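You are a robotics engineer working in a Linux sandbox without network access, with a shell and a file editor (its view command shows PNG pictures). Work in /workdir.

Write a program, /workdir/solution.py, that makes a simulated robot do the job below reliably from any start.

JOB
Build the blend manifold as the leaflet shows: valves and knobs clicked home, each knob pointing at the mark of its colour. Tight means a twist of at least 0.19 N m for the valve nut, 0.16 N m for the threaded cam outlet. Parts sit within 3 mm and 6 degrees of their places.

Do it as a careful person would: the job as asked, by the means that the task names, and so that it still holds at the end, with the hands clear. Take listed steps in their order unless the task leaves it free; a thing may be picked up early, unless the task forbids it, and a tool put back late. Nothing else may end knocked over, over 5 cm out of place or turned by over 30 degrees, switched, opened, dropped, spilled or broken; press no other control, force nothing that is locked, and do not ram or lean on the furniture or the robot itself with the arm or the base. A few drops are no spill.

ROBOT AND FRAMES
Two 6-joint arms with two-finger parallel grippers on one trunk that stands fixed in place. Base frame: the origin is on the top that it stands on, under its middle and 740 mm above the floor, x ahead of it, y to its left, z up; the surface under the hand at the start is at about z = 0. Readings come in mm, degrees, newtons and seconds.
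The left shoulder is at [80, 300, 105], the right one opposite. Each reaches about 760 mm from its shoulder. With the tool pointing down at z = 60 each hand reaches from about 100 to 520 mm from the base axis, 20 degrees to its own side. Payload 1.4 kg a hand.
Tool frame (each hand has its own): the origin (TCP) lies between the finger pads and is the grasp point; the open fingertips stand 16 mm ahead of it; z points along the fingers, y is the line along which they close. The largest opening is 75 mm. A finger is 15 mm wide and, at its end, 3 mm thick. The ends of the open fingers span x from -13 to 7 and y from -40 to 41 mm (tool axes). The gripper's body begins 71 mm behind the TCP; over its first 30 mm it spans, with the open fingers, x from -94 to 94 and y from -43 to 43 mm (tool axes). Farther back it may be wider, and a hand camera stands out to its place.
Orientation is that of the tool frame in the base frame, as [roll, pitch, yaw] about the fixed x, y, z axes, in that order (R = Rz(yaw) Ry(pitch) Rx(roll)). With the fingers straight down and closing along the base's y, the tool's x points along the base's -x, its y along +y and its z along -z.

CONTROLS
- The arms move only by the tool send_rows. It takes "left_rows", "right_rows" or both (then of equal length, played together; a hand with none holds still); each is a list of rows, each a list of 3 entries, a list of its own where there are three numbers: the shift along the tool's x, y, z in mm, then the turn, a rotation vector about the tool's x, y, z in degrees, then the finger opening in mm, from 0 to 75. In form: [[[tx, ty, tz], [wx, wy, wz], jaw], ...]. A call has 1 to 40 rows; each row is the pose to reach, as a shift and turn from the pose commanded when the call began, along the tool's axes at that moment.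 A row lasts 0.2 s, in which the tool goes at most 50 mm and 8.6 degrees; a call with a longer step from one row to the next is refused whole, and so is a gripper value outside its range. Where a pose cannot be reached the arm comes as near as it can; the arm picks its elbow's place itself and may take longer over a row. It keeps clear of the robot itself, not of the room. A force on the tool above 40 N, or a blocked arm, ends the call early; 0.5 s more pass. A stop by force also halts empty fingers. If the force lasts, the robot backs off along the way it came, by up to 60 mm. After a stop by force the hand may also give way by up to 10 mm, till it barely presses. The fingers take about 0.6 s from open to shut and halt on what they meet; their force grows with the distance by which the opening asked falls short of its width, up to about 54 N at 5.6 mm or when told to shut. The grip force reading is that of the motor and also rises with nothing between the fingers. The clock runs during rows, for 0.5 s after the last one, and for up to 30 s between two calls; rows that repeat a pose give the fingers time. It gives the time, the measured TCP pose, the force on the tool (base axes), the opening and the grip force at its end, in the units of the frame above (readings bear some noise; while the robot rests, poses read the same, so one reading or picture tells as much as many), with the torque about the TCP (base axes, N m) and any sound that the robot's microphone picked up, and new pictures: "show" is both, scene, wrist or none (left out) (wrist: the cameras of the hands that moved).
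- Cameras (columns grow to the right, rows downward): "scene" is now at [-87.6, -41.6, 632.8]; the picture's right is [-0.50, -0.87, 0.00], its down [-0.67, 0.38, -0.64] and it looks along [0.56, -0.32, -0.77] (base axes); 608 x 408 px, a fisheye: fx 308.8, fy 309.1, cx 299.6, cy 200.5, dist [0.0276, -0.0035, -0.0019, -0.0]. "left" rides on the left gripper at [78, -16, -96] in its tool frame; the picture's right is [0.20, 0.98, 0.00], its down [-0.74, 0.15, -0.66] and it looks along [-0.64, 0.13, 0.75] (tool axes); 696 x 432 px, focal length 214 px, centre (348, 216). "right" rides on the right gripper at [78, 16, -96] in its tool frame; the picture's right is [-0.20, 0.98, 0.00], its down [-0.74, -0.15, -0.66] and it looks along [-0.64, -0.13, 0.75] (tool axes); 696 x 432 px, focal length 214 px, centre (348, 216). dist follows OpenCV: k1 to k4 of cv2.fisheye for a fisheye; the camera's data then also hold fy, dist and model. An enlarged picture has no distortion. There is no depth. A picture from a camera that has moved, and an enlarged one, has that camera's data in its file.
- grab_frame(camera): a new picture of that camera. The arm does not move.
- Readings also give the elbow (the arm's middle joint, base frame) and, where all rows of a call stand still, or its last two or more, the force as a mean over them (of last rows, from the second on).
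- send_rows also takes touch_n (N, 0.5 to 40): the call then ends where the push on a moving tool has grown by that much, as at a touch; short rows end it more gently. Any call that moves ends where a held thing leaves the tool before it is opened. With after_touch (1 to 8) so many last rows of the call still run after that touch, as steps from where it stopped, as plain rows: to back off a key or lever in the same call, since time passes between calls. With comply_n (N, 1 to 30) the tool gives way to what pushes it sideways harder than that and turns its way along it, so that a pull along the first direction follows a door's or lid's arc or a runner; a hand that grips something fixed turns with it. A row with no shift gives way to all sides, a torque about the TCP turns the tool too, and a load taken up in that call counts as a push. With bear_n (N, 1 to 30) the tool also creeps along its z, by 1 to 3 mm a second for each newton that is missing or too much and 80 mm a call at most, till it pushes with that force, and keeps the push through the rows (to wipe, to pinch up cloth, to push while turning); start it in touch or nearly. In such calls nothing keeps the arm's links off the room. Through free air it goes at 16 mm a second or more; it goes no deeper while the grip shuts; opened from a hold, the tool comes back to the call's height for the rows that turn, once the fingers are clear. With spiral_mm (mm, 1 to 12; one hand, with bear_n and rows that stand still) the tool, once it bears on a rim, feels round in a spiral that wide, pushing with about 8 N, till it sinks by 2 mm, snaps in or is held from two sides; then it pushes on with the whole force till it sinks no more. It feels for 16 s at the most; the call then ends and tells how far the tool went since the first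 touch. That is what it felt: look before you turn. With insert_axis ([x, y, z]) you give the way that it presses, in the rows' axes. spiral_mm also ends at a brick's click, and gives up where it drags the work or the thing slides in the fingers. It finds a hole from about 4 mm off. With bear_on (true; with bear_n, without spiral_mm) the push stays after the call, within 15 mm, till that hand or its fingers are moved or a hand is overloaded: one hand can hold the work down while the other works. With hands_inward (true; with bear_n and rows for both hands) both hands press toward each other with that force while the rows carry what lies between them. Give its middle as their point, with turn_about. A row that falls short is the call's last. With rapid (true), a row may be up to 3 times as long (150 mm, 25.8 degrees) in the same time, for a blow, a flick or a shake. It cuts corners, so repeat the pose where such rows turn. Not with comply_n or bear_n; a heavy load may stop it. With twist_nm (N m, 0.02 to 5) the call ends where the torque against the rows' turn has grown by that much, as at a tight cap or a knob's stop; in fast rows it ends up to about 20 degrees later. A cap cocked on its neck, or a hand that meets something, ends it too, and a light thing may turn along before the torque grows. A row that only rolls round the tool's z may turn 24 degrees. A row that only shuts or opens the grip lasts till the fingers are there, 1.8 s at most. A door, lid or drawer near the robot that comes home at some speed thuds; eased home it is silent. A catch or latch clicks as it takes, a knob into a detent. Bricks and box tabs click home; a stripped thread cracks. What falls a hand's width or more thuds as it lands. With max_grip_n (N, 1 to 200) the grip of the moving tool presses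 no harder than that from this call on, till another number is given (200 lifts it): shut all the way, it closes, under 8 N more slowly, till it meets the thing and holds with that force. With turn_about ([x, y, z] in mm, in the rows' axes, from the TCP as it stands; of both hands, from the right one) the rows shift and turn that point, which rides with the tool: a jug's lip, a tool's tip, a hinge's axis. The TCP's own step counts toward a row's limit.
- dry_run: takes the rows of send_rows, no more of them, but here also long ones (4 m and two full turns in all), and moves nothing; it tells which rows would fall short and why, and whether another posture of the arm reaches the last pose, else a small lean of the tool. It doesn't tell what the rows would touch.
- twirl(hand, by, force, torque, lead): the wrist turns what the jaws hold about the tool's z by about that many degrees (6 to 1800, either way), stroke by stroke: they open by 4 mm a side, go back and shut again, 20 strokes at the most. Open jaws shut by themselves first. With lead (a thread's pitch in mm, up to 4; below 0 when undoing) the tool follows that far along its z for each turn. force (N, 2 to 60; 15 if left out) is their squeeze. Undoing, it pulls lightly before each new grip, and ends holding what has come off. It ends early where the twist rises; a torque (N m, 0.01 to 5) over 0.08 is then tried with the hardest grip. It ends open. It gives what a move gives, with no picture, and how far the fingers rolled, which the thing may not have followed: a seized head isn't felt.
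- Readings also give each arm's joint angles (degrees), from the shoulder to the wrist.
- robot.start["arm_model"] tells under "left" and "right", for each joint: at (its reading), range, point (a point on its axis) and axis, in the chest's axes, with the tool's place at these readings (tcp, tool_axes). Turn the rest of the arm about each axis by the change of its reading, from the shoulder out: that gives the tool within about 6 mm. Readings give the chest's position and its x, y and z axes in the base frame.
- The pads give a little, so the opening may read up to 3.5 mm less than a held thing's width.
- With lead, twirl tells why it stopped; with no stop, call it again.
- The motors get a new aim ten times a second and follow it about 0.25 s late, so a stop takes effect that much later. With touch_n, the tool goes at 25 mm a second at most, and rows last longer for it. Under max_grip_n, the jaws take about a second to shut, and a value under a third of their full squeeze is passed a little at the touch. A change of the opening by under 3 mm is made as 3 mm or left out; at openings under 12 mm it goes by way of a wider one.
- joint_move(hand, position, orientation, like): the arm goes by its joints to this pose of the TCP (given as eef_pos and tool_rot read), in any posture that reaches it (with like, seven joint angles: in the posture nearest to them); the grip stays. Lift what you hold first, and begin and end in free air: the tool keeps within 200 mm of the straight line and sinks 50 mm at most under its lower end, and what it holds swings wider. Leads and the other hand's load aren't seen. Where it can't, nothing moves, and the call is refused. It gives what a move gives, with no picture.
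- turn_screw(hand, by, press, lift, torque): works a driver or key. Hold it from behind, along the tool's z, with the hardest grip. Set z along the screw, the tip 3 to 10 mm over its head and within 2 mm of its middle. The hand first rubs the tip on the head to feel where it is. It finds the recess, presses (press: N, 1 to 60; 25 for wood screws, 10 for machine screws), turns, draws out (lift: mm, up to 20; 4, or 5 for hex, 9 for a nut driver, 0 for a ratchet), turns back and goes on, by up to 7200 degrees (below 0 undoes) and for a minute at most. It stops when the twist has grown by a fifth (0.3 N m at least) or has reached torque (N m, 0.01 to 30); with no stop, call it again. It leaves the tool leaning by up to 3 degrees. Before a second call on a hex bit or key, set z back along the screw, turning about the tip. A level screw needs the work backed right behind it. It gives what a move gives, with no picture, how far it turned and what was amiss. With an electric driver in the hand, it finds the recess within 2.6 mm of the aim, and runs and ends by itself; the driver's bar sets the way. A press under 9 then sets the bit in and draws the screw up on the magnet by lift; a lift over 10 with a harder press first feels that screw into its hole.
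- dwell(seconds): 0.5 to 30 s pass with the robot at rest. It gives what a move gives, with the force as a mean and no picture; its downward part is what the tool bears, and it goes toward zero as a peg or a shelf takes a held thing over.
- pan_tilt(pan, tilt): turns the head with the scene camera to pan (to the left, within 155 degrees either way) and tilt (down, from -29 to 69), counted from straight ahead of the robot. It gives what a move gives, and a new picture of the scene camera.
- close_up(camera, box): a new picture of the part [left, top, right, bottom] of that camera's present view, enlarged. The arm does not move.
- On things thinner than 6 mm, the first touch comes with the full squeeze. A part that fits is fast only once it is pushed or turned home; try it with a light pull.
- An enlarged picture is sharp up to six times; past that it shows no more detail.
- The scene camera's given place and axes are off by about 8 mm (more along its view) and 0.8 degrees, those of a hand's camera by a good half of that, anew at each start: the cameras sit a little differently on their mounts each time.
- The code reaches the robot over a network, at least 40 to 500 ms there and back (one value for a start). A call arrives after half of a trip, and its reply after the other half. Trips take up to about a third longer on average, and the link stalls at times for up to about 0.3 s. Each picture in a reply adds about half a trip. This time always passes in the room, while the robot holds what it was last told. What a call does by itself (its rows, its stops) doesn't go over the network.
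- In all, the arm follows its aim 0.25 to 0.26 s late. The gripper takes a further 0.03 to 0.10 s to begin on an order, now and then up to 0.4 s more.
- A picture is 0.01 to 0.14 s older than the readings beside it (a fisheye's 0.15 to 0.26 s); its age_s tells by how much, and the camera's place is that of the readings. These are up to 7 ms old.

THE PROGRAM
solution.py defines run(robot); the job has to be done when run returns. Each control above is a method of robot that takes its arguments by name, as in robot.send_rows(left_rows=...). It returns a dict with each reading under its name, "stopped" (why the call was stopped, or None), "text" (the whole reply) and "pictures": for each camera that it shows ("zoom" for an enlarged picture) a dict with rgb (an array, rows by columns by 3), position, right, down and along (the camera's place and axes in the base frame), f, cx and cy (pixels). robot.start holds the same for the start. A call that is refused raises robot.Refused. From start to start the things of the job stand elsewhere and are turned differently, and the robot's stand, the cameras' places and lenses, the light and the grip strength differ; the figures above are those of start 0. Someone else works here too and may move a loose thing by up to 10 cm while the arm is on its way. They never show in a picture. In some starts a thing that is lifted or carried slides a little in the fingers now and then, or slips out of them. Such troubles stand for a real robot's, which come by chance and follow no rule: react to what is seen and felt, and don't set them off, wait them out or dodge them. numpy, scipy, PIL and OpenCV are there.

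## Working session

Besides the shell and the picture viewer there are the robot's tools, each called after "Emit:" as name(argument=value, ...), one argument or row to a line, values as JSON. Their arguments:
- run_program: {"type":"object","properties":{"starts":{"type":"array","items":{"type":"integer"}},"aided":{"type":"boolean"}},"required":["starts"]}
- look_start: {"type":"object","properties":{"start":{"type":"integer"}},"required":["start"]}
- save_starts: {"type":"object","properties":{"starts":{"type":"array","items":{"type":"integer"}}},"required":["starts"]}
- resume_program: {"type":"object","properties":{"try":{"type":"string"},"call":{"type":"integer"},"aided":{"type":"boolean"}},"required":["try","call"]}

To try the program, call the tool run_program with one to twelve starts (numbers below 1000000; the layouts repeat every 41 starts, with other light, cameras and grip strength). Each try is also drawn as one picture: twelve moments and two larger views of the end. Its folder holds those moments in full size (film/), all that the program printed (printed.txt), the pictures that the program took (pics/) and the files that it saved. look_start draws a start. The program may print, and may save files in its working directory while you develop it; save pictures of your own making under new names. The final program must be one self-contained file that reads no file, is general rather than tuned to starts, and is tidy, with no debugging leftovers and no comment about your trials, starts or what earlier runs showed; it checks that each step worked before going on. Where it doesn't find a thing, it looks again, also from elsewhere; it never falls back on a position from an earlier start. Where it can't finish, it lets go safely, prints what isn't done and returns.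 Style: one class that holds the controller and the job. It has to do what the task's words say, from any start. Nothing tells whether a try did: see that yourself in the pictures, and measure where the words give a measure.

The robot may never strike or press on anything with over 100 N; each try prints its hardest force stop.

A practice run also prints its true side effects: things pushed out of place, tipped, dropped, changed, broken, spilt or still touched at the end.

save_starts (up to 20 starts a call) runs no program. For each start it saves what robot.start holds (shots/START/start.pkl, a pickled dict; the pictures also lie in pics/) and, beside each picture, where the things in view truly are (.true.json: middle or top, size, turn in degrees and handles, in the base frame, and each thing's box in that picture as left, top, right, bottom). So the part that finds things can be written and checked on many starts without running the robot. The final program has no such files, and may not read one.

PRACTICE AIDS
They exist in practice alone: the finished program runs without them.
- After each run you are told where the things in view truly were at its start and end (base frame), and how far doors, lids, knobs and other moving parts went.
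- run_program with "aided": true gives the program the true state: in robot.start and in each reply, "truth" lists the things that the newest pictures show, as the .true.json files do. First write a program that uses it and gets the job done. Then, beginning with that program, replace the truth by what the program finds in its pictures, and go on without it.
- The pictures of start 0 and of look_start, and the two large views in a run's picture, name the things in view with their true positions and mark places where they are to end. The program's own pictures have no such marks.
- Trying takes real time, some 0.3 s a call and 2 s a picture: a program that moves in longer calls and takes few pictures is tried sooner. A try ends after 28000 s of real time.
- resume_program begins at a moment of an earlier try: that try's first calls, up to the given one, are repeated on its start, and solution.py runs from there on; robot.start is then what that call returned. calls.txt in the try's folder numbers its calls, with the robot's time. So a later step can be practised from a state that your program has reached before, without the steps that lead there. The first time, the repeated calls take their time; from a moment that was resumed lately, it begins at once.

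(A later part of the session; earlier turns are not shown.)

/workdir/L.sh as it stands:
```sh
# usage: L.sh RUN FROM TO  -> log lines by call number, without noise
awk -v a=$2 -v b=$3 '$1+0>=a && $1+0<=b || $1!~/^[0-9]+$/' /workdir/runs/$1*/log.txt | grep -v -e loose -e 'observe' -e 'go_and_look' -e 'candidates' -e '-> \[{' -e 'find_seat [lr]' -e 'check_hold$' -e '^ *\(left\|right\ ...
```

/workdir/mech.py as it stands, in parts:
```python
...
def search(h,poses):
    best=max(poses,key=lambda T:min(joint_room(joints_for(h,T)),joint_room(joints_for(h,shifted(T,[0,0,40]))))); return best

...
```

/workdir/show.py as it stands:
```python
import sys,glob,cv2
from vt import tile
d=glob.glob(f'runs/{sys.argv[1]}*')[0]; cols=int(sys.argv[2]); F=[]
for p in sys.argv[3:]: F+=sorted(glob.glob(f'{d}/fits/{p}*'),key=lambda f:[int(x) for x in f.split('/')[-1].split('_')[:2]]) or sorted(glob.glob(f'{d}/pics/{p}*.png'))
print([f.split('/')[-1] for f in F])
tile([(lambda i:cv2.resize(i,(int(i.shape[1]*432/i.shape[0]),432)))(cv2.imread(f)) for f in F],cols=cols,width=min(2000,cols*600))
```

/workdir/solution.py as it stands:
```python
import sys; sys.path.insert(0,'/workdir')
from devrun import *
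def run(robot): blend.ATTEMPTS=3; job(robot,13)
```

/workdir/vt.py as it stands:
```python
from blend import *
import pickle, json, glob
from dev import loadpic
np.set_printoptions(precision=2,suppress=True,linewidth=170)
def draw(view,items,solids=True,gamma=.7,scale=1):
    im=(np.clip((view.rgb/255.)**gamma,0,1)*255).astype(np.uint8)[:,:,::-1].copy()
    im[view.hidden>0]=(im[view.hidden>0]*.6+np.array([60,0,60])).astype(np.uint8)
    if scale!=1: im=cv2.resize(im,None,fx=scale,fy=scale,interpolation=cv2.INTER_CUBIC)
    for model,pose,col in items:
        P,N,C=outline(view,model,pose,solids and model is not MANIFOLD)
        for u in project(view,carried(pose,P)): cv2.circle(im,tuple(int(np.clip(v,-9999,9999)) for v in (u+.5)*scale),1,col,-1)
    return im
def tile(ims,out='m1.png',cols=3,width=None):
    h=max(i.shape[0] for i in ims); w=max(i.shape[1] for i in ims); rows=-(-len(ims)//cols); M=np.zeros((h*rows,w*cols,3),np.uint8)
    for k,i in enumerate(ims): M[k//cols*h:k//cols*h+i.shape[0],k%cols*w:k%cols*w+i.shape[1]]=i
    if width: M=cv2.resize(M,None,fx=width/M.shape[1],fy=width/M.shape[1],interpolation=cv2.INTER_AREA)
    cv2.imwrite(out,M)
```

View /workdir/runs/039_start7/film.png

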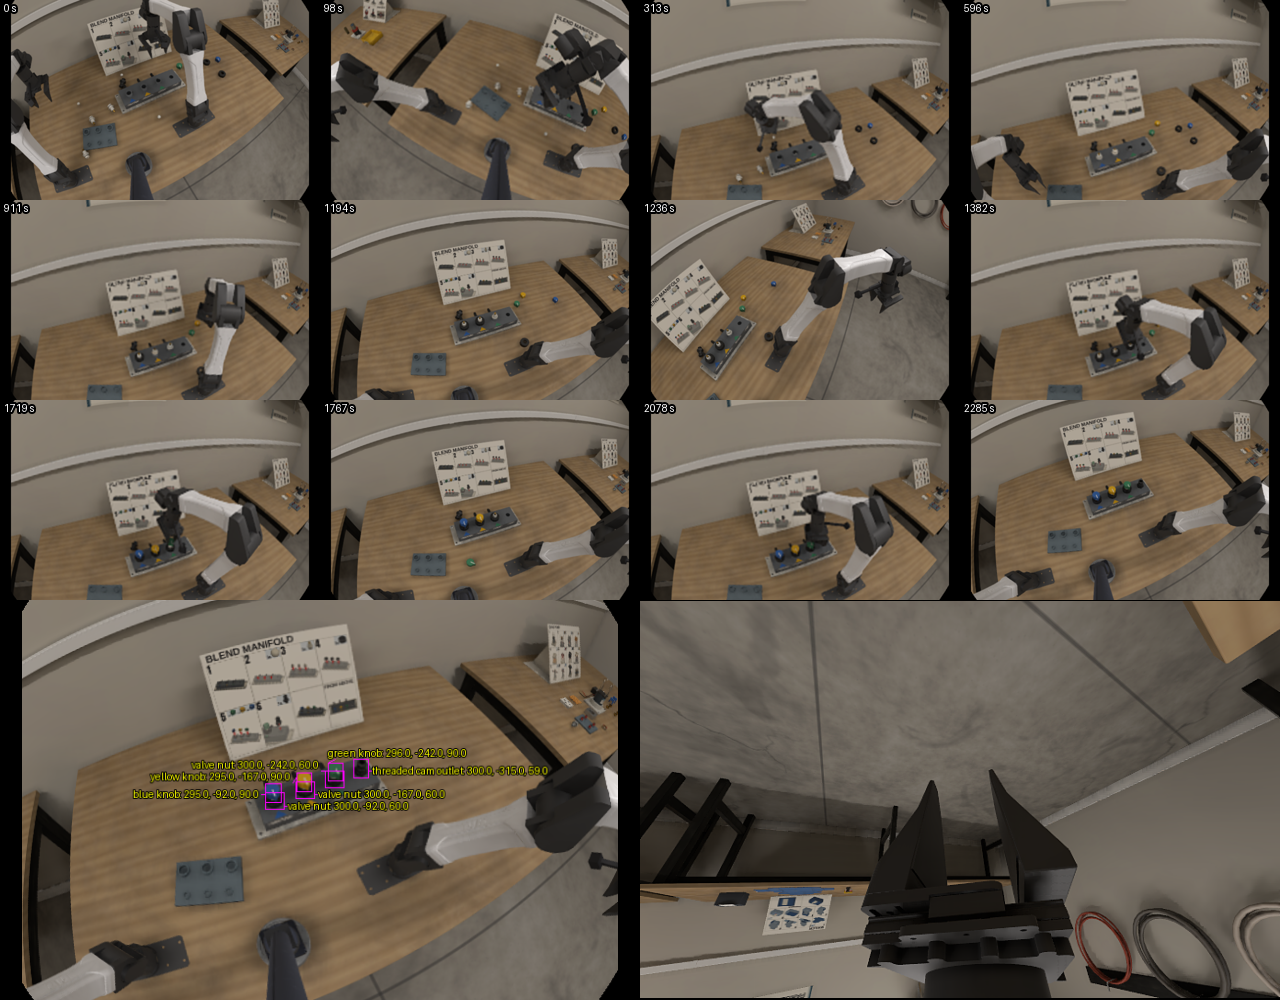

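```bash
cd /workdir && sh L.sh 039_start0 579 606 190; grep -l -i "knob" runs/0[01]*/printed.txt runs/02[0-5]*/printed.txt 2>/dev/null | head -20
```

```text
 579 fit 0579_157_nut examine s0.65 n 96 [ 0. -37.9 60.5] t1 h180 d [ 0. -0.4 0.5] [-0.7 -0.1 -0.4]
 579 fit 0579_158_nut examine s0.64 n 95 [ 0. -37.9 60.4] t2 h-180 d [ 0. -0.4 -5.6] [-1.7 0.2 0.4]
 579 fit 0579_159_nut examine s0.33 n 49 [ 0. -37.4 72.7] t3 h-178 d [0. 0.1 0.7] [ 2.8 -1.3 2.5]
 579 -> {kind=nut pose=[ 299. -240.1 60.5] t1 h-180}
 579 ratio 0.48478484
 579 === STEP 9 ('blue', 112.5) t 1215.7 real 917
 579 attempt 9
 579 bring blue 112.50 None
 579 plan {kind=blue pose=[ 279.3 -702.1 9.4] t0 h-29} 112.50
 579 -> {hand=right hold=[ 0. 0. 11.] t180 h30 stage=None cost=6.17}
 579 inspect {kind=blue pose=[ 279.3 -702.1 9.4] t0 h-29} right
 580 . r 14 [ 313. -689.9 86.3] t12 r-95 F [0.7, -1.1, 1.2] Tz -0.02 w 57.0 
 581 sight_board {}
 582 fit 0582_160_blue match_part s0.92 n 117 [ 276.9 -704.4 11.9] t0 h-14 d [-0.9 -0.1 2.4] [0. 0. 0.7]
 582 fit 0582_161_blue match_part s0.47 n 60 [ 276.8 -704.6 15.4] t89 h-138 d [-0.6 1.1 0.1] [ 3.2 -0.7 4.4]
 582 fit 0582_162_blue match_part s0.70 n 87 [ 276.7 -704.7 11.6] t180 h-14 d [-1.1 -0.3 2.1] [ 0.1 0. -1.3]
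 582 -> {kind=blue pose=[ 276.9 -704.4 11.9] t0 h-14}
 582 plan {kind=blue pose=[ 276.9 -704.4 11.9] t0 h-14} 112.50
 582 -> {hand=right hold=[ 0.2 0. 12. ] t170 h-180 stage=None cost=2.43}
 582 pick {kind=blue pose=[ 276.9 -704.4 11.9] t0 h-14} right [ 0.2 0. 12. ] t170 h-180
 582 grip {kind=blue pose=[ 276.9 -704.4 11.9] t0 h-14} right [ 0.2 0. 12. ] t170 h-180
 583 . r 22 [ 286.1 -668.8 67.4] t5 r58 F [1.4, -2.3, 0.8] Tz 0.05 w 49.0 
 584 . r 7 [ 280.2 -703.4 59.5] t9 r100 F [0.0, 0.3, 0.1] Tz 0.03 w 49.0 
 585 fit 0585_163_blue grip s0.82 n 103 [ 279.1 -704.6 10.8] t0 h-14 d [-0.8 -0.3 -0.9] [-0.1 -0.1 0. ]
 585 settle right [ 280.9 -704.1 38.7] t170 h-164
 586 . r 3 [ 280.9 -702.4 37.3] t9 r100 F [0.1, -0.8, 0.4] Tz 0.02 w 49.0 
 587 . r 2 [ 281.4 -705.2 39.4] t9 r100 F [-1.2, 2.9, -1.1] Tz -0.02 w 49.0 
 588 . r 10 {'touch_n': 7} [ 280.8 -703.5 23.3] t9 r100 F [0.8, -1.6, 1.1] Tz 0.0 w 49.0 
 589 . r 3 {'max_grip_n': 200} [ 280.3 -704.3 22.8] t9 r100 F [-1.7, 2.5, -1.2] Tz 0.0 w 30.9 
 589 -> 49
 590 . r 4 [ 279.3 -704.5 54.8] t9 r100 F [0.2, -0.4, -1.5] Tz -0.01 w 30.9 
 591 fit 0591_164_blue check_hold s0.72 n 63 [ 1.9 0.1 -12.1] t0 h149 d [-0.2 0.1 0.4] [ 0.1 -0. -0.5]
 591 insert 112.50
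 592 . r 29 [ 339.8 -176.7 164.5] t11 r26 F [1.2, 0.8, 0.6] Tz 0.0 w 30.9 
 593 . r 6 [296.7 -91.9 148.2] t10 r8 F [-0.8, -2.3, 0.0] Tz -0.02 w 30.9 
 594 fit 0594_165_blue check_hold s0.96 n 85 [ 1.7 0.5 -12. ] t0 h151 d [-0.2 0.4 0.1] [-0.2 -0.3 1. ]
 595 fit 0595_166_man find_seat s0.93 n 152 [ 299.3 -202. -0.7] t0 h0 d [ 0.6 0.2 -0.7] [0.1 0.3 0.1]
 595 settle right [297.6 -91. 120.6] t170 h30 0.70
 596 . r 4 [298.4 -91.1 123.5] t10 r9 F [0.6, -0.1, 1.0] Tz 0.03 w 30.9 
 597 . r 2 [298. -90.6 121.3] t10 r9 F [0.6, 0.5, 0.8] Tz 0.02 w 30.9 
 598 . r 12 {'touch_n': 7} [297.2 -91.8 104.1] t10 r9 F [-1.9, -0.8, -1.3] Tz -0.01 w 30.9 STOP11: touch
 599 . r 4 {'touch_n': 12} [296.1 -92. 103.9] t10 r9 F [-2.4, -1.3, 0.3] Tz -0.01 w 30.9 STOP4: touch
 599 press right {}
 600 . r 15 {'touch_n': 18} [296.1 -91.6 102.8] t10 r9 F [-1.7, -1.3, 0.4] Tz 0.03 w 30.9 STOP7: touch
 600 let_go right 49
 601 . r 3 [295.9 -91.1 102.4] t10 r9 F [1.0, 0.9, 1.1] Tz -0.02 w 49.0 
 602 . r 4 [295.7 -89.8 136.9] t10 r9 F [-2.2, -2.5, -2.5] Tz 0.01 w 49.0 
 602 examine blue 112.50
 603 . r 9 [ 328.2 -116.3 156.9] t11 r-46 F [-1.1, 0.2, -0.5] Tz -0.04 w 49.0 
 604 fit 0604_167_man find_seat s0.97 n 115 [ 298.6 -202.1 -0.1] t0 h0 d [-0. 0.1 -0.1] [ 0. 0.2 -0.1]
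 605 fit 0605_168_blue examine s0.87 n 105 [ 0.3 111.9 90.4] t0 h180 d [ 0.3 -0.6 2.4] [-0. -0. -0.]
 605 fit 0605_169_blue examine s0.89 n 108 [ 0.3 111.9 90.5] t0 h180 d [ 0.3 -0.6 0.5] [-0.1 -0. -0. ]
 605 fit 0605_170_blue examine s0.88 n 107 [ 0.4 111.7 90.6] t0 h-180 d [ 0.4 -0.8 -5.4] [ 0.1 0. -9.9]
 605 -> {kind=blue pose=[298.1 -90.3 90.5] t0 h-180}
 605 ratio 0.48478484
 605 === STEP 10 ('yellow', 37.5) t 1266.4 real 953
 605 attempt 10
 605 bring yellow 37.50 None
 605 plan {kind=yellow pose=[ 190.2 -422.7 9.9] t0 h-31} 37.50
 605 -> {hand=right hold=[-0.2 0. 11.9] t170 h-0 stage=None cost=3.00}
 605 inspect {kind=yellow pose=[ 190.2 -422.7 9.9] t0 h-31} right
 606 . r 14 [ 230.9 -496.5 58.6] t18 r-39 F [0.5, -0.3, 0.6] Tz 0.03 w 49.0 
runs/001_start0/printed.txt
runs/004_start0/printed.txt
```

```bash
cd /workdir && grep -n "heard" runs/039_start0/log.txt | sed 's/  */ /g; s/stopped in row.*\[.heard/[heard/' | cut -c1-170; grep -l "knob" runs/0[0-2]*/solution.py | tr '\n' ' '; grep -n "knob" -i mech.py | head
```

```text
416: 192 . r 21 {'touch_n': 18} [295.6 -89.9 85.9] t11 r52 F [-2.9, -2.3, 1.8] Tz -0.01 w 16.5 [heard: snap']
501: 226 . r 29 {'touch_n': 30} [ 295. -163.8 84.7] t11 r41 F [-3.0, -0.4, 15.7] Tz -0.03 w 16.5 [heard: snap']
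640: 292 . r 21 {'touch_n': 18} [ 296.3 -237.5 86.2] t10 r55 F [-2.4, -1.1, 1.9] Tz 0.0 w 16.5 [heard: snap']
1169: 600 . r 15 {'touch_n': 18} [296.1 -91.6 102.8] t10 r9 F [-1.7, -1.3, 0.4] Tz 0.03 w 30.9 [heard: snap']
1231: 627 . r 2 {'bear_n': 8, 'spiral_mm': 4, 'insert_axis': [-0.18149146945457978, -0.00294071610718494, 0.9833881221084554]} [ 298.8 -164.2 103.1] t10 r-110 F [-0.4, -0
1295: 654 . r 15 {'touch_n': 18} [ 295.5 -240.4 105.4] t11 r11 F [-0.9, -0.5, 2.0] Tz -0.01 w 30.8 [heard: snap']
```

```bash
cd /workdir && grep -l -i "blue\|yellow" runs/0[0-2]*/*.txt runs/0[0-2]*/*.py | tr '\n' ' '; for f in $(grep -l snap runs/0[0-2]*/*.txt); do echo "== $f"; grep -B2 -A4 snap $f | cut -c1-200 | tail -14; done | tail -70
```

```text
runs/001_start0/printed.txt runs/004_start0/printed.txt runs/022_start0/log.txt runs/028_start0/log.txt runs/029_start15/log.txt runs/029_start17/log.txt runs/029_start2/log.txt runs/029_start22/log.txt runs/029_start24/log.txt runs/029_start4/log.txt runs/029_start5/log.txt runs/029_start6/log.txt runs/022_start0/solution.py == runs/010_start0/printed.txt
  File "solution.py", line 15, in run
    m.grip(h,26); m.snap(h,b); m.rel(h,[0,0,40]); m.line(h,dn(b+[40,10,70],y,-10)); m.snap(h,b)
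                                                  ~~~~~~^^^^^^^^^^^^^^^^^^^^^^^^^^
  File "/workdir/mech.py", line 35, in line
    o=offset(inverse(s.read(h))@tool_pose(h,s.cmd(h,T))); n=int(min(38,max(1,np.ceil(np.linalg.norm(o[:3])/step),np.ceil(np.linalg.norm(o[3:])/5))))
                                            ~~~~~^^^^^
== runs/015_start0/log.txt
push       141.4 [301.2 -92.6  86.4] z [0.4 0. ] yaw 40.7 F [1.7, 1.5, 14.7] T [0.0, -0.01, 0.0] w 16.5 54.3  
push       143.0 [301.5 -92.4  84.9] z [0.4 0. ] yaw 40.7 F [1.2, 0.7, 13.2] T [0.0, -0.01, -0.01] w 16.5 53.7  
push       144.7 [301.6 -92.3  82.6] z [0.5 0.1] yaw 40.7 F [2.3, 4.0, 16.3] T [-0.05, 0.07, -0.02] w 16.5 54.3  ['heard: snap']
push       146.3 [301.  -92.4  82.4] z [0.5 0.2] yaw 40.7 F [3.1, 2.3, 19.6] T [-0.04, 0.09, -0.02] w 16.5 54.1  
push       147.9 [300.9 -91.7  81.8] z [0.5 0.2] yaw 40.8 F [1.2, 1.2, 21.7] T [-0.02, 0.09, -0.01] w 16.5 54.1  
push       149.5 [299.9 -92.7  80.8] z [0.3 0.1] yaw 40.8 F [1.7, 1.9, 22.3] T [-0.02, 0.09, -0.01] w 16.5 54.1  
== runs/022_start0/log.txt
push       417.4 [302.1 -90.6 103. ] z [ 0.3 -0. ] yaw 51.9 F [3.0, 2.6, 8.8] T [-0.1, 0.07, -0.02] w 30.8 53.8  
push       419.1 [302.  -90.7 102.5] z [0.7 0.3] yaw 51.9 F [3.0, 2.3, 12.6] T [-0.05, 0.1, -0.04] w 30.8 53.5  
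push       420.7 [302.3 -91.2 101.4] z [0.8 0.4] yaw 51.8 F [3.4, 2.7, 15.7] T [0.06, 0.14, -0.01] w 30.8 53.8  ['heard: snap']
turn       422.5 [302.4 -91.4 101.1] z [0.6 0.3] yaw 50.8 F [-0.3, -0.4, 13.8] T [-0.03, 0.08, 0.33] w 30.8 54.2  
turn       424.0 [302.7 -91.7 100.3] z [0.5 0.1] yaw 46.8 F [0.6, -0.4, 13.5] T [0.05, 0.1, 0.36] w 30.8 54.2  
turn       425.4 [302.4 -91.7 100.5] z [0.8 0. ] yaw 42.2 F [3.2, 1.9, 13.3] T [0.0, 0.13, 0.29] w 30.4 53.7  
turn       426.8 [302.5 -91.7  99.7] z [ 0.3 -0. ] yaw 38.4 F [-1.0, -0.5, 9.0] T [-0.02, -0.09, 0.31] w 30.4 54.1  
== runs/023_start0/printed.txt
  File "solution.py", line 14, in run
    m.snap(h,O[:3,3]); m.line(h,m.true(h)@frame((0,0,-35))); m.rel(h,[0,0,30]); m.goto(h,dn(O[:3,3]+[0,0,70],48)); O=m.fit(h,'outlet',O,(6,6,.5,.1,.1,15),w=200)
                                                                                ~~~~~~^^^^^^^^^^^^^^^^^^^^^^^^^^^
  File "/workdir/mech.py", line 36, in goto
    q0,q1=joints_for(h,s.C[h]),s.cmd(h,T); A=inverse(s.C[h]); n=int(np.ceil(np.abs(q1-q0).sum()/6))+1; n=min(n,39)
                               ~~~~~^^^^^
```

```bash
cd /workdir && cat runs/022_start0/solution.py | cut -c1-260; grep -i "knob\|blue\|yellow" runs/022_start0/log.txt | cut -c1-220 | head -20; grep -n "push\|turn" runs/022_start0/log.txt | cut -c1-130 | head -60
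```

```text
import sys; sys.path.insert(0,'/workdir')
from mech import *
def run(robot):
    m=M(robot); h='right'; m.jaw={'left':32,'right':62}; m.man=frame((299.5,-204.8,-3))
    try:
        b=np.array([300.3,-92.2,62]); m.rel(h,[0,0,50]); m.goto(h,dn([320,-330,130],0,5))
        K=frame((275,-709,9.5),(0,0,-14)); y=-164; m.goto(h,dn([260,-660,110],-120),jaw=52); m.goto(h,dn([275,-709,50],y)); K=m.fit(h,'blue',K,(6,6,.5,.1,.1,15),w=200)
        y=heading_of(-K[:3,0])+30; m.fine(h,dn(K[:3,3]+[0,0,11],y)); m.grip(h,0,max_grip_n=200); H=inverse(m.true(h))@K; m.line(h,dn([260,-660,110],y)); m.pr('H',offset(H))
        H2=inverse(m.true(h))@m.fit(h,'blue',m.true(h)@H,(2,2,.3,.5,.5,5),w=200); m.pr('H',offset(H2)); H=H2
        T=frame([*b[:2],92.5+9.5],(0,0,200))@inverse(H)
        m.goto(h,dn([330,-330,135],-30)); m.goto(h,shifted(T,[0,0,15])); m.fine(h,shifted(T,[0,0,4])); m.snap(h,b+[0,0,30],w=200)
        for i in range(18):
            r=m.rel(h,[0,0,-2],tag='push',step=1,hold=2)
            if r['stopped'] or r['right_contact_force'][2]>25 or 'heard' in r['text']: break
        m.snap(h,b+[0,0,30],w=200)
        for i in range(5): m.rel(h,[0,0,0],turn=(0,0,-4),hold=2,tag='turn')
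        m.snap(h,b+[0,0,30],w=200)
    finally: m.end()
fit blue 0.64 [ 270.9 -705.2    9.8] axis [-0.  -0.  57.3] x -15.3
fit blue 0.41 [ 261.4 -660.1   98. ] axis [-0.1 -0.  57.3] x -17.8
17:push       404.4 [301.3 -90.8 116.5] z [0.1 0.2] yaw 51.7 F [0.2, 1.5, 1.1] T [-0.03, 0.0, 0.01] w 30.8 54.3  
18:push       406.1 [301.5 -89.8 114.9] z [0.2 0.3] yaw 51.8 F [0.5, 0.0, 0.9] T [-0.03, 0.04, -0.02] w 30.8 54.3  
19:push       407.7 [302.  -90.3 112.7] z [0.2 0.3] yaw 51.8 F [0.3, 1.9, -0.1] T [-0.02, 0.02, -0.04] w 30.8 53.8  
20:push       409.3 [301.9 -90.3 111.8] z [0.3 0.1] yaw 51.8 F [0.9, -0.2, 2.7] T [-0.03, 0.02, -0.03] w 30.8 53.8  
21:push       410.9 [302.5 -91.  108.8] z [0.4 0. ] yaw 51.8 F [-0.2, 0.0, 0.7] T [-0.01, 0.04, -0.03] w 30.8 54.0  
22:push       412.5 [301.8 -90.8 106.6] z [ 0.3 -0. ] yaw 51.8 F [-0.3, -0.7, 0.7] T [-0.04, 0.01, -0.02] w 30.8 54.2  
23:push       414.1 [302.1 -90.6 105.6] z [ 0.3 -0. ] yaw 51.9 F [-0.2, -0.5, 1.0] T [-0.02, -0.02, -0.02] w 30.8 54.3  
24:push       415.8 [302.1 -90.6 103.4] z [ 0.3 -0. ] yaw 51.9 F [2.2, 2.6, 7.5] T [-0.03, 0.08, 0.0] w 30.8 54.3  
25:push       417.4 [302.1 -90.6 103. ] z [ 0.3 -0. ] yaw 51.9 F [3.0, 2.6, 8.8] T [-0.1, 0.07, -0.02] w 30.8 53.8  
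26:push       419.1 [302.  -90.7 102.5] z [0.7 0.3] yaw 51.9 F [3.0, 2.3, 12.6] T [-0.05, 0.1, -0.04] w 30.8 53.5  
27:push       420.7 [302.3 -91.2 101.4] z [0.8 0.4] yaw 51.8 F [3.4, 2.7, 15.7] T [0.06, 0.14, -0.01] w 30.8 53.8  ['heard: snap']
28:turn       422.5 [302.4 -91.4 101.1] z [0.6 0.3] yaw 50.8 F [-0.3, -0.4, 13.8] T [-0.03, 0.08, 0.33] w 30.8 54.2  
29:turn       424.0 [302.7 -91.7 100.3] z [0.5 0.1] yaw 46.8 F [0.6, -0.4, 13.5] T [0.05, 0.1, 0.36] w 30.8 54.2  
30:turn       425.4 [302.4 -91.7 100.5] z [0.8 0. ] yaw 42.2 F [3.2, 1.9, 13.3] T [0.0, 0.13, 0.29] w 30.4 53.7  
31:turn       426.8 [302.5 -91.7  99.7] z [ 0.3 -0. ] yaw 38.4 F [-1.0, -0.5, 9.0] T [-0.02, -0.09, 0.31] w 30.4 54.1  
32:turn       428.3 [302.6 -92.4  99.9] z [ 0.5 -0. ] yaw 35.5 F [2.4, 2.5, 12.6] T [0.05, 0.06, 0.54] w 30.3 54.3  
```

```bash
cd /workdir && sed -i "s/s\/the force on the tool changed.\*\/touch\//s\/the force on the tool changed[^[]*\/touch \/; s\/, 'insert_axis[^}]*\/\//" L.sh && sh L.sh 039_start7 498 510 170; echo; sh L.sh 039_start7 560 578 200
```

```text
L.sh: line 2: unexpected EOF while looking for matching `''
L.sh: line 2: unexpected EOF while looking for matching `''
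```

```bash
cd /workdir && sh L.sh 039_start7 738 751 200;  sh L.sh 039_start7 790 802 200; sh L.sh 039_start7 826 838 200
```

```text
L.sh: line 2: unexpected EOF while looking for matching `''
L.sh: line 2: unexpected EOF while looking for matching `''
L.sh: line 2: unexpected EOF while looking for matching `''
```

```bash
cd /workdir && cat > L.py <<'E'
import sys,glob,re
d=glob.glob(f'/workdir/runs/{sys.argv[1]}*')[0]; a,b=int(sys.argv[2]),int(sys.argv[3]); w=int(sys.argv[4]) if len(sys.argv)>4 else 170; n=0
for l in open(d+'/log.txt'):
    m=re.match(r' *(\d+) ',l)
    if m: n=int(m[1])
    if not a<=n<=b or re.search(r'loose|observe|go_and_look|candidates|-> \[\{|find_seat [lr]|check_hold$|^ *(left|right|scene) \[|ratio|sight_board \{| settle | pick | attempt | -> \d+$',l): continue
    l=re.sub(r'stopped in row (\d+) \(\w+ hand\)',r'STOP\1',l); l=re.sub(r'the force on the tool changed[^\[]*','touch ',l); l=re.sub(r", 'insert_axis[^}]*",'',l)
    l=re.sub(r'fit (\d+_\d+)_',r'fit \1 ',l)
    print(re.sub(r'\s+',' ',l).replace("'",'').replace(', ',',').replace('[ ','[').replace('kind=','').replace('pose=','')[:w])
E
echo 'python /workdir/L.py "$@"' > L.sh; sh L.sh 039_start7 498 510 170; echo; sh L.sh 039_start7 560 578 200
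```

```text
 498 fit 0498_139 nut examine s0.55 n 81 [-0.1 37.3 60.4] t1 h178 d [-0.1 -0.2 0.4] [-0. 0.7 -1.8] 
 498 fit 0498_140 nut examine s0.44 n 65 [-0.5 37.6 65. ] t2 h178 d [-0.5 0.1 -1. ] [-1.2 -1.8 -1.7] 
 498 fit 0498_141 nut examine s0.38 n 56 [-0. 37.6 73.1] t1 h178 d [-0. 0.1 1.1] [-0.1 -1.1 -1.6] 
 498 -> {nut [297.5 -166.3 60.4] t1 h178} 
 498 === STEP 8 (nut,-37.5) t 1144.8 real 848 
 498 bring nut -37.50 None 
 498 plan {nut [143.9 -333.7 8.7] t0 h0} -37.50 
 498 -> {hand=right hold=[-1. 0. 14.8] t150 h-0 stage=None cost=5.29} 
 498 inspect {nut [143.9 -333.7 8.7] t0 h0} right 
 499 . r 6 [206.1 -336.6 77.6] t10 r-54 F [2.2,-0.3,0.9] Tz -0.04 w 57.1 
 501 fit 0501_142 nut match_part s0.78 n 115 [143.6 -333.6 10.6] t0 h3 d [-0.1 -0.4 1.6] [-0.1 -0.3 2.6] 
 501 fit 0501_143 outlet match_part s0.15 n 18 [139.2 -331.5 14.2] t95 h148 d [1. -0.3 0.2] [1.7 -0.7 0.6] 
 501 fit 0501_144 outlet match_part s0.27 n 24 [143.5 -339.9 25.1] t0 h-6 d [0.1 0.1 0.1] [-0. -0. -5.7] 
 501 -> {nut [143.6 -333.6 10.6] t0 h0} 
 501 plan {nut [143.6 -333.6 10.6] t0 h0} -37.50 
 501 -> {hand=right hold=[-1. 0. 14.8] t150 h-0 stage=None cost=5.39} 
 501 grip {nut [143.6 -333.6 10.6] t0 h0} right [-1. 0. 14.8] t150 h-0 
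 502 . r 26 [145.2 -339.8 59.7] t30 r17 F [-0.5,0.7,0.1] Tz 0.03 w 60.1 
 503 fit 0503_145 nut grip s0.94 n 98 [144.6 -331.7 12.5] t0 h-0 d [-0.2 0.6 1.9] [-0. -0. -0.2] 
 504 . r 3 [144.8 -337. 42.7] t30 r17 F [0.1,0.1,0.8] Tz 0.04 w 60.1 
 505 . r 2 [144.8 -337. 42.2] t30 r17 F [-1.3,1.3,0.5] Tz 0.02 w 60.1 
 506 . r 2 [146.3 -336.7 41.3] t30 r18 F [-1.5,1.2,0.0] Tz 0.02 w 60.1 
 507 . r 9 {touch_n: 7} [146.4 -337.2 32.4] t30 r18 F [-0.5,-0.4,0.9] Tz -0.01 w 60.1 [right hand out of reach,approached as far as the arm can: row 6 (row 6: the arm wou
 507 SETBACK the fingers met something on the way to the nut 
 507 Setback: the fingers met something on the way to the nut. 
 507 recover 
 508 . r 3 [146.2 -337. 32.1] t30 r18 F [0.9,-1.7,-0.5] Tz 0.0 w 72.1 
 509 . r 4 [146.6 -337. 66.7] t30 r18 F [1.0,0.1,-0.5] Tz 0.0 w 72.1 
 509 examine nut -37.50 
 510 . r 15 [266.4 -347.8 86.9] t21 r-26 F [-3.0,0.7,-0.3] Tz -0.01 w 72.1 

 560 . r 10 {touch_n: 7} [145.3 -337.1 23.9] t30 r18 F [0.6,-0.3,1.4] Tz 0.01 w 50.1 
 561 . r 3 {max_grip_n: 200} [145.5 -337.3 23.7] t30 r17 F [1.3,-0.7,0.8] Tz 0.03 w 40.1 
 561 -> 50.40 
 562 . r 5 [146.4 -338.4 57.2] t30 r18 F [0.2,-0.4,-1.7] Tz 0.01 w 40.1 
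 563 fit 0563_152 nut check_hold s1.00 n 82 [-4.8 0.4 -12.7] t3 h-180 d [1.3 0.4 -0. ] [0.1 2.7 -0. ] 
 563 insert -37.50 
 564 . r 11 [295.1 -246.3 143.7] t32 r103 F [1.1,-2.5,1.7] Tz -0.03 w 40.1 
 565 fit 0565_153 nut check_hold s1.00 n 97 [-5.5 0.4 -12.2] t1 h-180 d [-0. 0. 0.3] [0.1 1. -0. ] 
 566 fit 0566_154 man find_seat s0.58 n 66 [298.2 -202.3 -1.6] t0 h0 d [0.5 1.3 -1.6] [0.3 -0. 0.1] 
 567 . r 4 [293.1 -245.6 117.8] t33 r102 F [-0.9,0.6,1.1] Tz -0.02 w 40.1 
 568 . r 2 [294.3 -245.3 117.6] t33 r102 F [-1.7,-0.1,-0.2] Tz 0.0 w 40.1 
 569 . r 2 [294.7 -245.4 117.5] t33 r102 F [-0.9,0.5,-1.5] Tz 0.02 w 40.1 
 570 . r 24 {touch_n: 7} [296.2 -244.1 84.3] t34 r102 F [-0.4,0.2,-0.7] Tz -0.02 w 40.1 STOP20: touch 
 571 . r 7 {touch_n: 12} [295.9 -244. 84.2] t34 r102 F [0.0,-2.2,0.6] Tz -0.04 w 40.1 STOP3: touch 
 572 . r 2 {bear_n: 8,spiral_mm: 4} [296. -246.7 80.1] t41 r97 F [-0.1,-3.1,2.8] Tz 0.01 w 40.1 STOP2: it sank and bears again,or is held fro [the right tool went since the first touch: [-0.5,-2.3,-4.
 573 . r 5 {touch_n: 7} [295.4 -246.7 80.1] t41 r97 F [0.4,-0.3,-1.4] Tz -0.02 w 40.1 STOP2: touch 
 574 . r 5 {touch_n: 12} [295.5 -246.9 80.1] t41 r97 F [0.5,-1.4,-2.2] Tz -0.01 w 40.1 STOP4: touch 
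 574 SETBACK the nut does not go onto its seat 
 574 Setback: the nut does not go onto its seat. 
 574 recover 
 575 . r 4 [296.7 -247.2 114.1] t40 r97 F [-0.6,-0.7,-0.9] Tz 0.04 w 40.0 
 575 put_away 
 575 set_down [370. 80. 9.] t0 h0 
 576 . r 29 [405.8 -200. 128.1] t20 r-9 F [2.9,1.3,0.7] Tz -0.02 w 40.0 
 577 . r 19 [362.9 81.1 52.2] t33 r-100 F [-0.5,-5.0,-0.6] Tz 0.01 w 40.0 
 578 fit 0578_155 nut check_hold s0.99 n 96 [-5.7 0.4 -12.3] t2 h-180 d [-0.1 0.1 -0.3] [0. 1.8 -0. ] 
```

```bash
cd /workdir && sh L.sh 039_start7 738 751 200;  sh L.sh 039_start7 790 802 200; sh L.sh 039_start7 826 838 200
```

```text
 738 . r 4 [368.2 -413.1 57.7] t10 r-4 F [-0.1,0.0,-0.8] Tz -0.02 w 30.9 
 739 fit 0739_200 green check_hold s0.97 n 89 [3. 0.4 -12.8] t4 h179 d [0.8 0.4 0.6] [0.5 -4.3 -1.3] 
 739 insert -37.50 
 740 . r 8 [295.5 -241.1 147.2] t14 r11 F [1.7,0.7,0.7] Tz -0.01 w 30.9 
 741 fit 0741_201 green check_hold s0.93 n 86 [3.9 0.4 -12.5] t1 h179 d [-0.1 0. 0.1] [0.1 -0.3 -0.1] 
 742 fit 0742_202 man find_seat s0.97 n 212 [297.4 -204.3 -0.6] t1 h-0 d [-0.4 -0.7 -0.6] [-0.2 0.5 -0.2] 
 743 . r 4 [292.8 -242. 119.8] t14 r11 F [0.5,0.7,0.0] Tz 0.04 w 30.9 
 744 . r 2 [294.5 -241.7 120.9] t14 r11 F [-2.1,0.2,-1.0] Tz 0.0 w 30.9 
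 745 . r 13 {touch_n: 7} [294.6 -242.1 116.5] t14 r11 F [-2.5,-0.9,-0.6] Tz -0.02 w 30.9 STOP5: touch 
 746 . r 10 {touch_n: 12} [294.5 -241.7 116.4] t14 r11 F [-1.5,0.2,2.2] Tz -0.01 w 30.9 STOP4: touch 
 747 . r 2 {bear_n: 8,spiral_mm: 4} [293.9 -241.7 115.7] t14 r11 F [-1.3,1.0,9.4] Tz 0.02 w 30.9 [the right tool went since the first touch: [0.0,-0.3,-0.2]] 
 748 . r 10 {touch_n: 7} [294.2 -241.5 116.4] t15 r11 F [-0.2,-0.8,0.2] Tz 0.02 w 30.9 STOP3: touch 
 749 . r 10 {touch_n: 12} [294.4 -241.9 116.1] t15 r11 F [-0.6,1.0,0.2] Tz -0.01 w 30.9 STOP3: touch 
 749 SETBACK the green does not go onto its seat 
 749 Setback: the green does not go onto its seat. 
 749 recover 
 750 . r 4 [294.8 -242.3 150.6] t14 r11 F [-1.7,0.1,-1.1] Tz 0.02 w 30.9 
 750 put_away 
 750 set_down [140. -70. 9.5] t0 h-135 
 751 . r 10 [137.3 -76.2 56.8] t14 r23 F [0.2,-0.5,0.4] Tz 0.04 w 30.9 
 790 . r 10 [293.5 -242.7 146.5] t12 r11 F [-1.0,1.4,-1.1] Tz 0.0 w 30.9 
 791 fit 0791_211 green check_hold s0.96 n 90 [3. 0.4 -13.4] t0 h179 d [-0. 0. -0.1] [-0.1 0.3 -0.1] 
 792 fit 0792_212 man find_seat s0.96 n 176 [297.8 -203.2 -0.8] t0 h0 d [0.1 0.4 -0.8] [0. 0.4 -0.1] 
 793 . r 4 [293.3 -242.5 122.3] t11 r11 F [-0.3,0.7,1.3] Tz 0.01 w 30.9 
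 794 . r 2 [294.7 -242.1 120.9] t11 r11 F [-0.8,-0.4,-1.5] Tz 0.01 w 30.9 
 795 . r 2 [296.7 -241.2 121.9] t11 r11 F [-1.5,-0.8,-1.0] Tz -0.02 w 30.9 
 796 . r 2 [296.2 -240.8 121.5] t11 r11 F [-1.5,0.3,-0.2] Tz -0.03 w 30.9 
 797 . r 13 {touch_n: 7} [296.6 -241. 116.2] t12 r11 F [-1.2,-0.5,0.8] Tz 0.0 w 30.9 STOP6: touch 
 798 . r 10 {touch_n: 12} [296.2 -241.2 115.7] t12 r11 F [-1.8,-0.2,1.7] Tz -0.05 w 30.9 STOP4: touch 
 799 . r 2 {bear_n: 8,spiral_mm: 4} [296.2 -241.7 115. ] t12 r11 F [-2.8,-1.2,9.8] Tz -0.04 w 30.9 [the right tool went since the first touch: [0.0,-0.3,0.0]] 
 800 . r 9 {touch_n: 7} [297. -241. 116.1] t12 r11 F [-0.5,-0.3,1.8] Tz -0.01 w 30.9 STOP3: touch 
 801 . r 10 {touch_n: 12} [296.8 -242. 115.6] t12 r11 F [-2.7,-1.1,0.7] Tz -0.01 w 30.9 STOP4: touch 
 801 SETBACK the green does not go onto its seat 
 801 Setback: the green does not go onto its seat. 
 801 recover 
 802 . r 4 [296.8 -242.1 150.9] t12 r11 F [-2.0,-0.7,-1.4] Tz 0.0 w 30.9 
 802 put_away 
 802 set_down [130. -100. 9.5] t0 h180 
 826 fit 0826_221 green check_hold s0.97 n 87 [2.5 0.4 -11.5] t0 h178 d [-0.1 0. 0.1] [-0. -0.4 -0.1] 
 827 fit 0827_222 man find_seat s0.98 n 178 [297.7 -203.8 -1. ] t1 h-0 d [-0.1 -0.2 -1. ] [-0. 0.6 -0.1] 
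 828 . r 4 [295.8 -241.9 118.7] t14 r10 F [-0.5,0.4,-0.7] Tz -0.02 w 30.9 
 829 . r 13 {touch_n: 7} [295.7 -242. 114.7] t15 r10 F [-2.7,-0.1,-1.4] Tz 0.0 w 30.9 STOP5: touch 
 830 . r 10 {touch_n: 12} [293.2 -242.1 104. ] t14 r10 F [-0.6,-0.4,2.7] Tz -0.02 w 30.9 STOP9: touch 
 831 . r 2 {bear_n: 8,spiral_mm: 4} [293.4 -242.7 103.2] t15 r9 F [0.6,0.4,11.5] Tz 0.0 w 30.9 [the right tool went since the first touch: [-0.1,-0.7,-0.3]] 
 832 . r 4 {touch_n: 7} [292.8 -242.6 102.6] t15 r9 F [-1.2,1.1,-0.9] Tz -0.02 w 30.9 STOP3: touch [heard: snap] 
 833 . r 4 {touch_n: 12} [292.9 -242.5 102.4] t14 r10 F [-0.1,1.0,3.1] Tz 0.02 w 30.9 STOP4: touch 
 833 press right {} 
 833 let_go right 49 
 834 . r 3 [292.9 -242.5 102.4] t14 r10 F [1.0,-0.1,1.0] Tz 0.0 w 48.9 
 835 . r 4 [293.3 -243.4 136.2] t15 r9 F [-0.8,0.9,-1.0] Tz -0.02 w 48.9 
 835 examine green -37.50 
 836 . r 5 [262.3 -202.4 171.1] t19 r-8 F [0.8,0.0,-1.0] Tz -0.05 w 48.9 
 837 fit 0837_223 man find_seat s0.96 n 165 [296.8 -203.3 -0.5] t1 h-0 d [-1. 0.3 -0.5] [-0.1 0.5 -0.1] 
 838 fit 0838_224 green examine s0.72 n 91 [-0.3 -37.6 90.1] t0 h179 d [-0.3 -0.1 2.1] [-0.1 -0.1 -0.7] 
 838 fit 0838_225 green examine s0.78 n 98 [-0.4 -37.5 89.9] t2 h179 d [-0.4 0. -0.1] [-0.6 2.2 -0.7] 
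 838 fit 0838_226 green examine s0.79 n 99 [-0.5 -37.5 90. ] t2 h179 d [-0.5 0. -6. ] [-0.5 2.1 -0.7] 
 838 -> {green [297.4 -241.1 90. ] t2 h179} 
 838 === STEP 12 (outlet,-110.2) t 1922.3 real 1509 
 838 bring outlet -110.20 None 
 838 plan {outlet [314.9 -113. 71.9] t0 h0} -110.20 
 838 -> {hand=right hold=[0. 0. 18.5] t180 h0 stage=None cost=1.05} 
 838 inspect {outlet [314.9 -113. 71.9] t0 h0} right 
```

```bash
cd /workdir && python show.py 039_start7 2 0791 0792 0565 0566 0838_224 0498_139; sed -n '745,749p;797,801p;570,573p' runs/039_start7/calls.txt | cut -c1-100
```

```text
['0791_211_green.jpg', '0792_212_man.jpg', '0565_153_nut.jpg', '0566_154_man.jpg', '0838_224_green.jpg', '0498_139_nut.jpg']
570 1290.8 s send_rows
571 1292.4 s send_rows
572 1304.8 s send_rows
573 1306.3 s send_rows
745 1700.0 s send_rows
746 1701.8 s send_rows
747 1719.4 s send_rows
748 1720.9 s send_rows
749 1722.6 s send_rows
797 1816.1 s send_rows
798 1818.0 s send_rows
799 1835.5 s send_rows
800 1837.1 s send_rows
801 1838.9 s send_rows
```

View /workdir/m1.png

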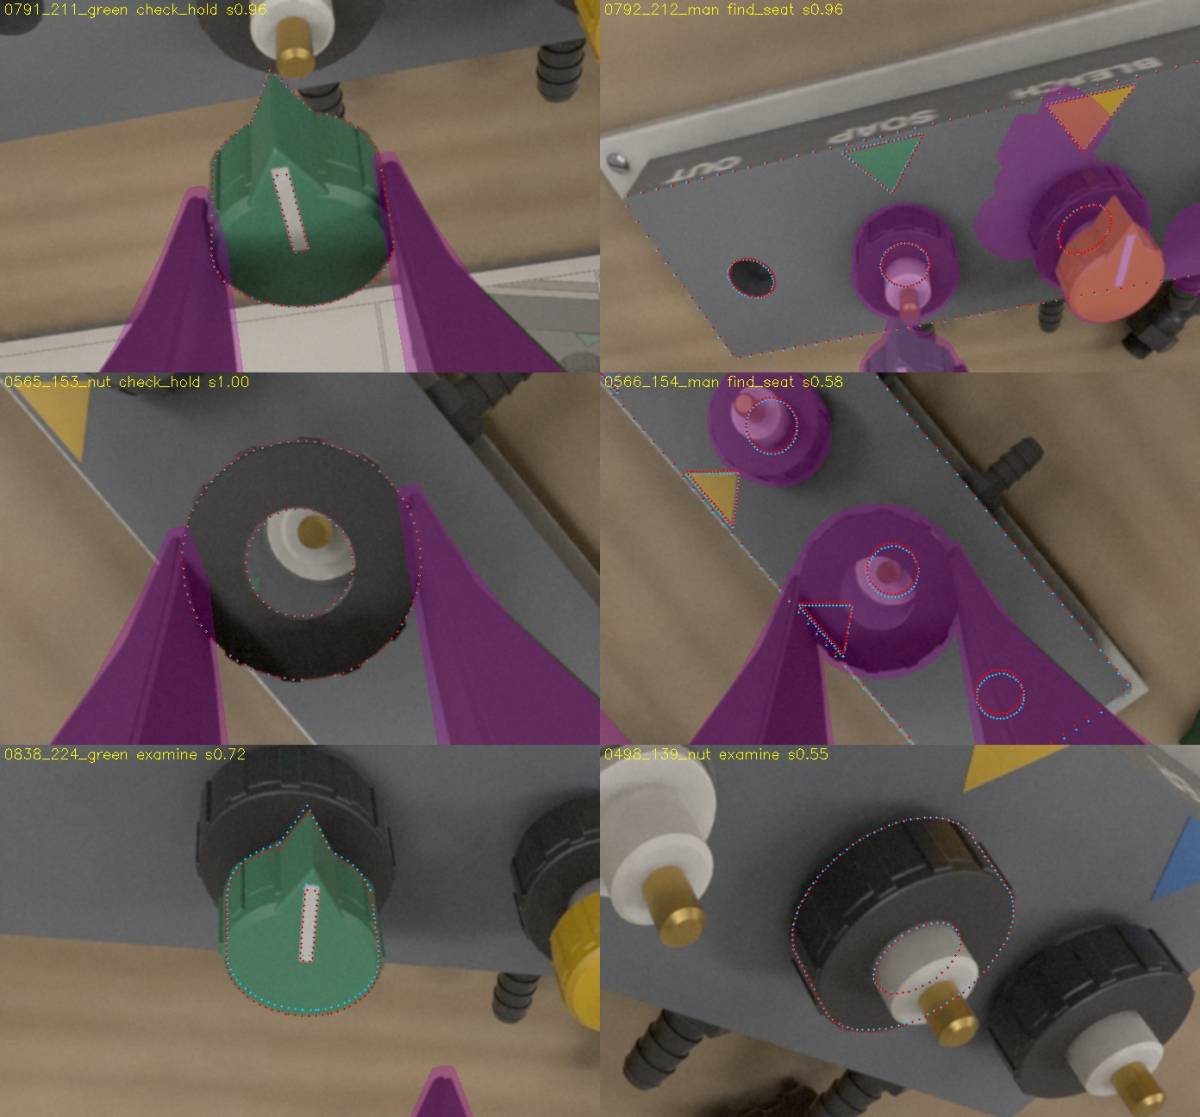

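```bash
cd /workdir && ls runs/039_start7/pics | wc -l; ls runs/039_start7/pics | grep png | sort -n | tail -3; cat runs/039_start7/pics/$(ls runs/039_start7/pics | grep zoom.json | sort -n | tail -1); grep -c "close_up" runs/039_start7/calls.txt; ls runs/039_start7/pics | grep -c zoom.png; head -12 runs/039_start7/calls.txt;  ls runs/039_start7/pics | grep png | sort -n | head -12 | tr '\n' ' '; df -h /workdir | tail -1; du -sh runs
```

```text
538
1056_zoom.png
1059_scene.png
1060_zoom.png
{"position": [-88.7, -30.6, 625.4], "right": [-0.3946, -0.9189, 0.0], "down": [-0.7566, 0.3249, -0.5674], "along": [0.5214, -0.2239, -0.8234], "f": 928.9, "cx": 295.7, "cy": 295.3, "age_s": 0.213}210
210
1 6.8 s send_rows
2 13.8 s send_rows
3 15.4 s pan_tilt
4 16.1 s close_up
5 19.4 s pan_tilt
6 20.1 s close_up
7 22.7 s pan_tilt
8 23.4 s close_up
9 28.8 s send_rows
10 32.6 s send_rows
11 34.4 s send_rows
12 35.0 s close_up
000_left.png 000_right.png 000_scene.png 005_scene.png 006_zoom.png 007_scene.png 008_zoom.png 009_scene.png 010_zoom.png 016_zoom.png 018_zoom.png 021_zoom.png /dev/vda        252G  4.3G   77G   6% /
2.3G	runs
```

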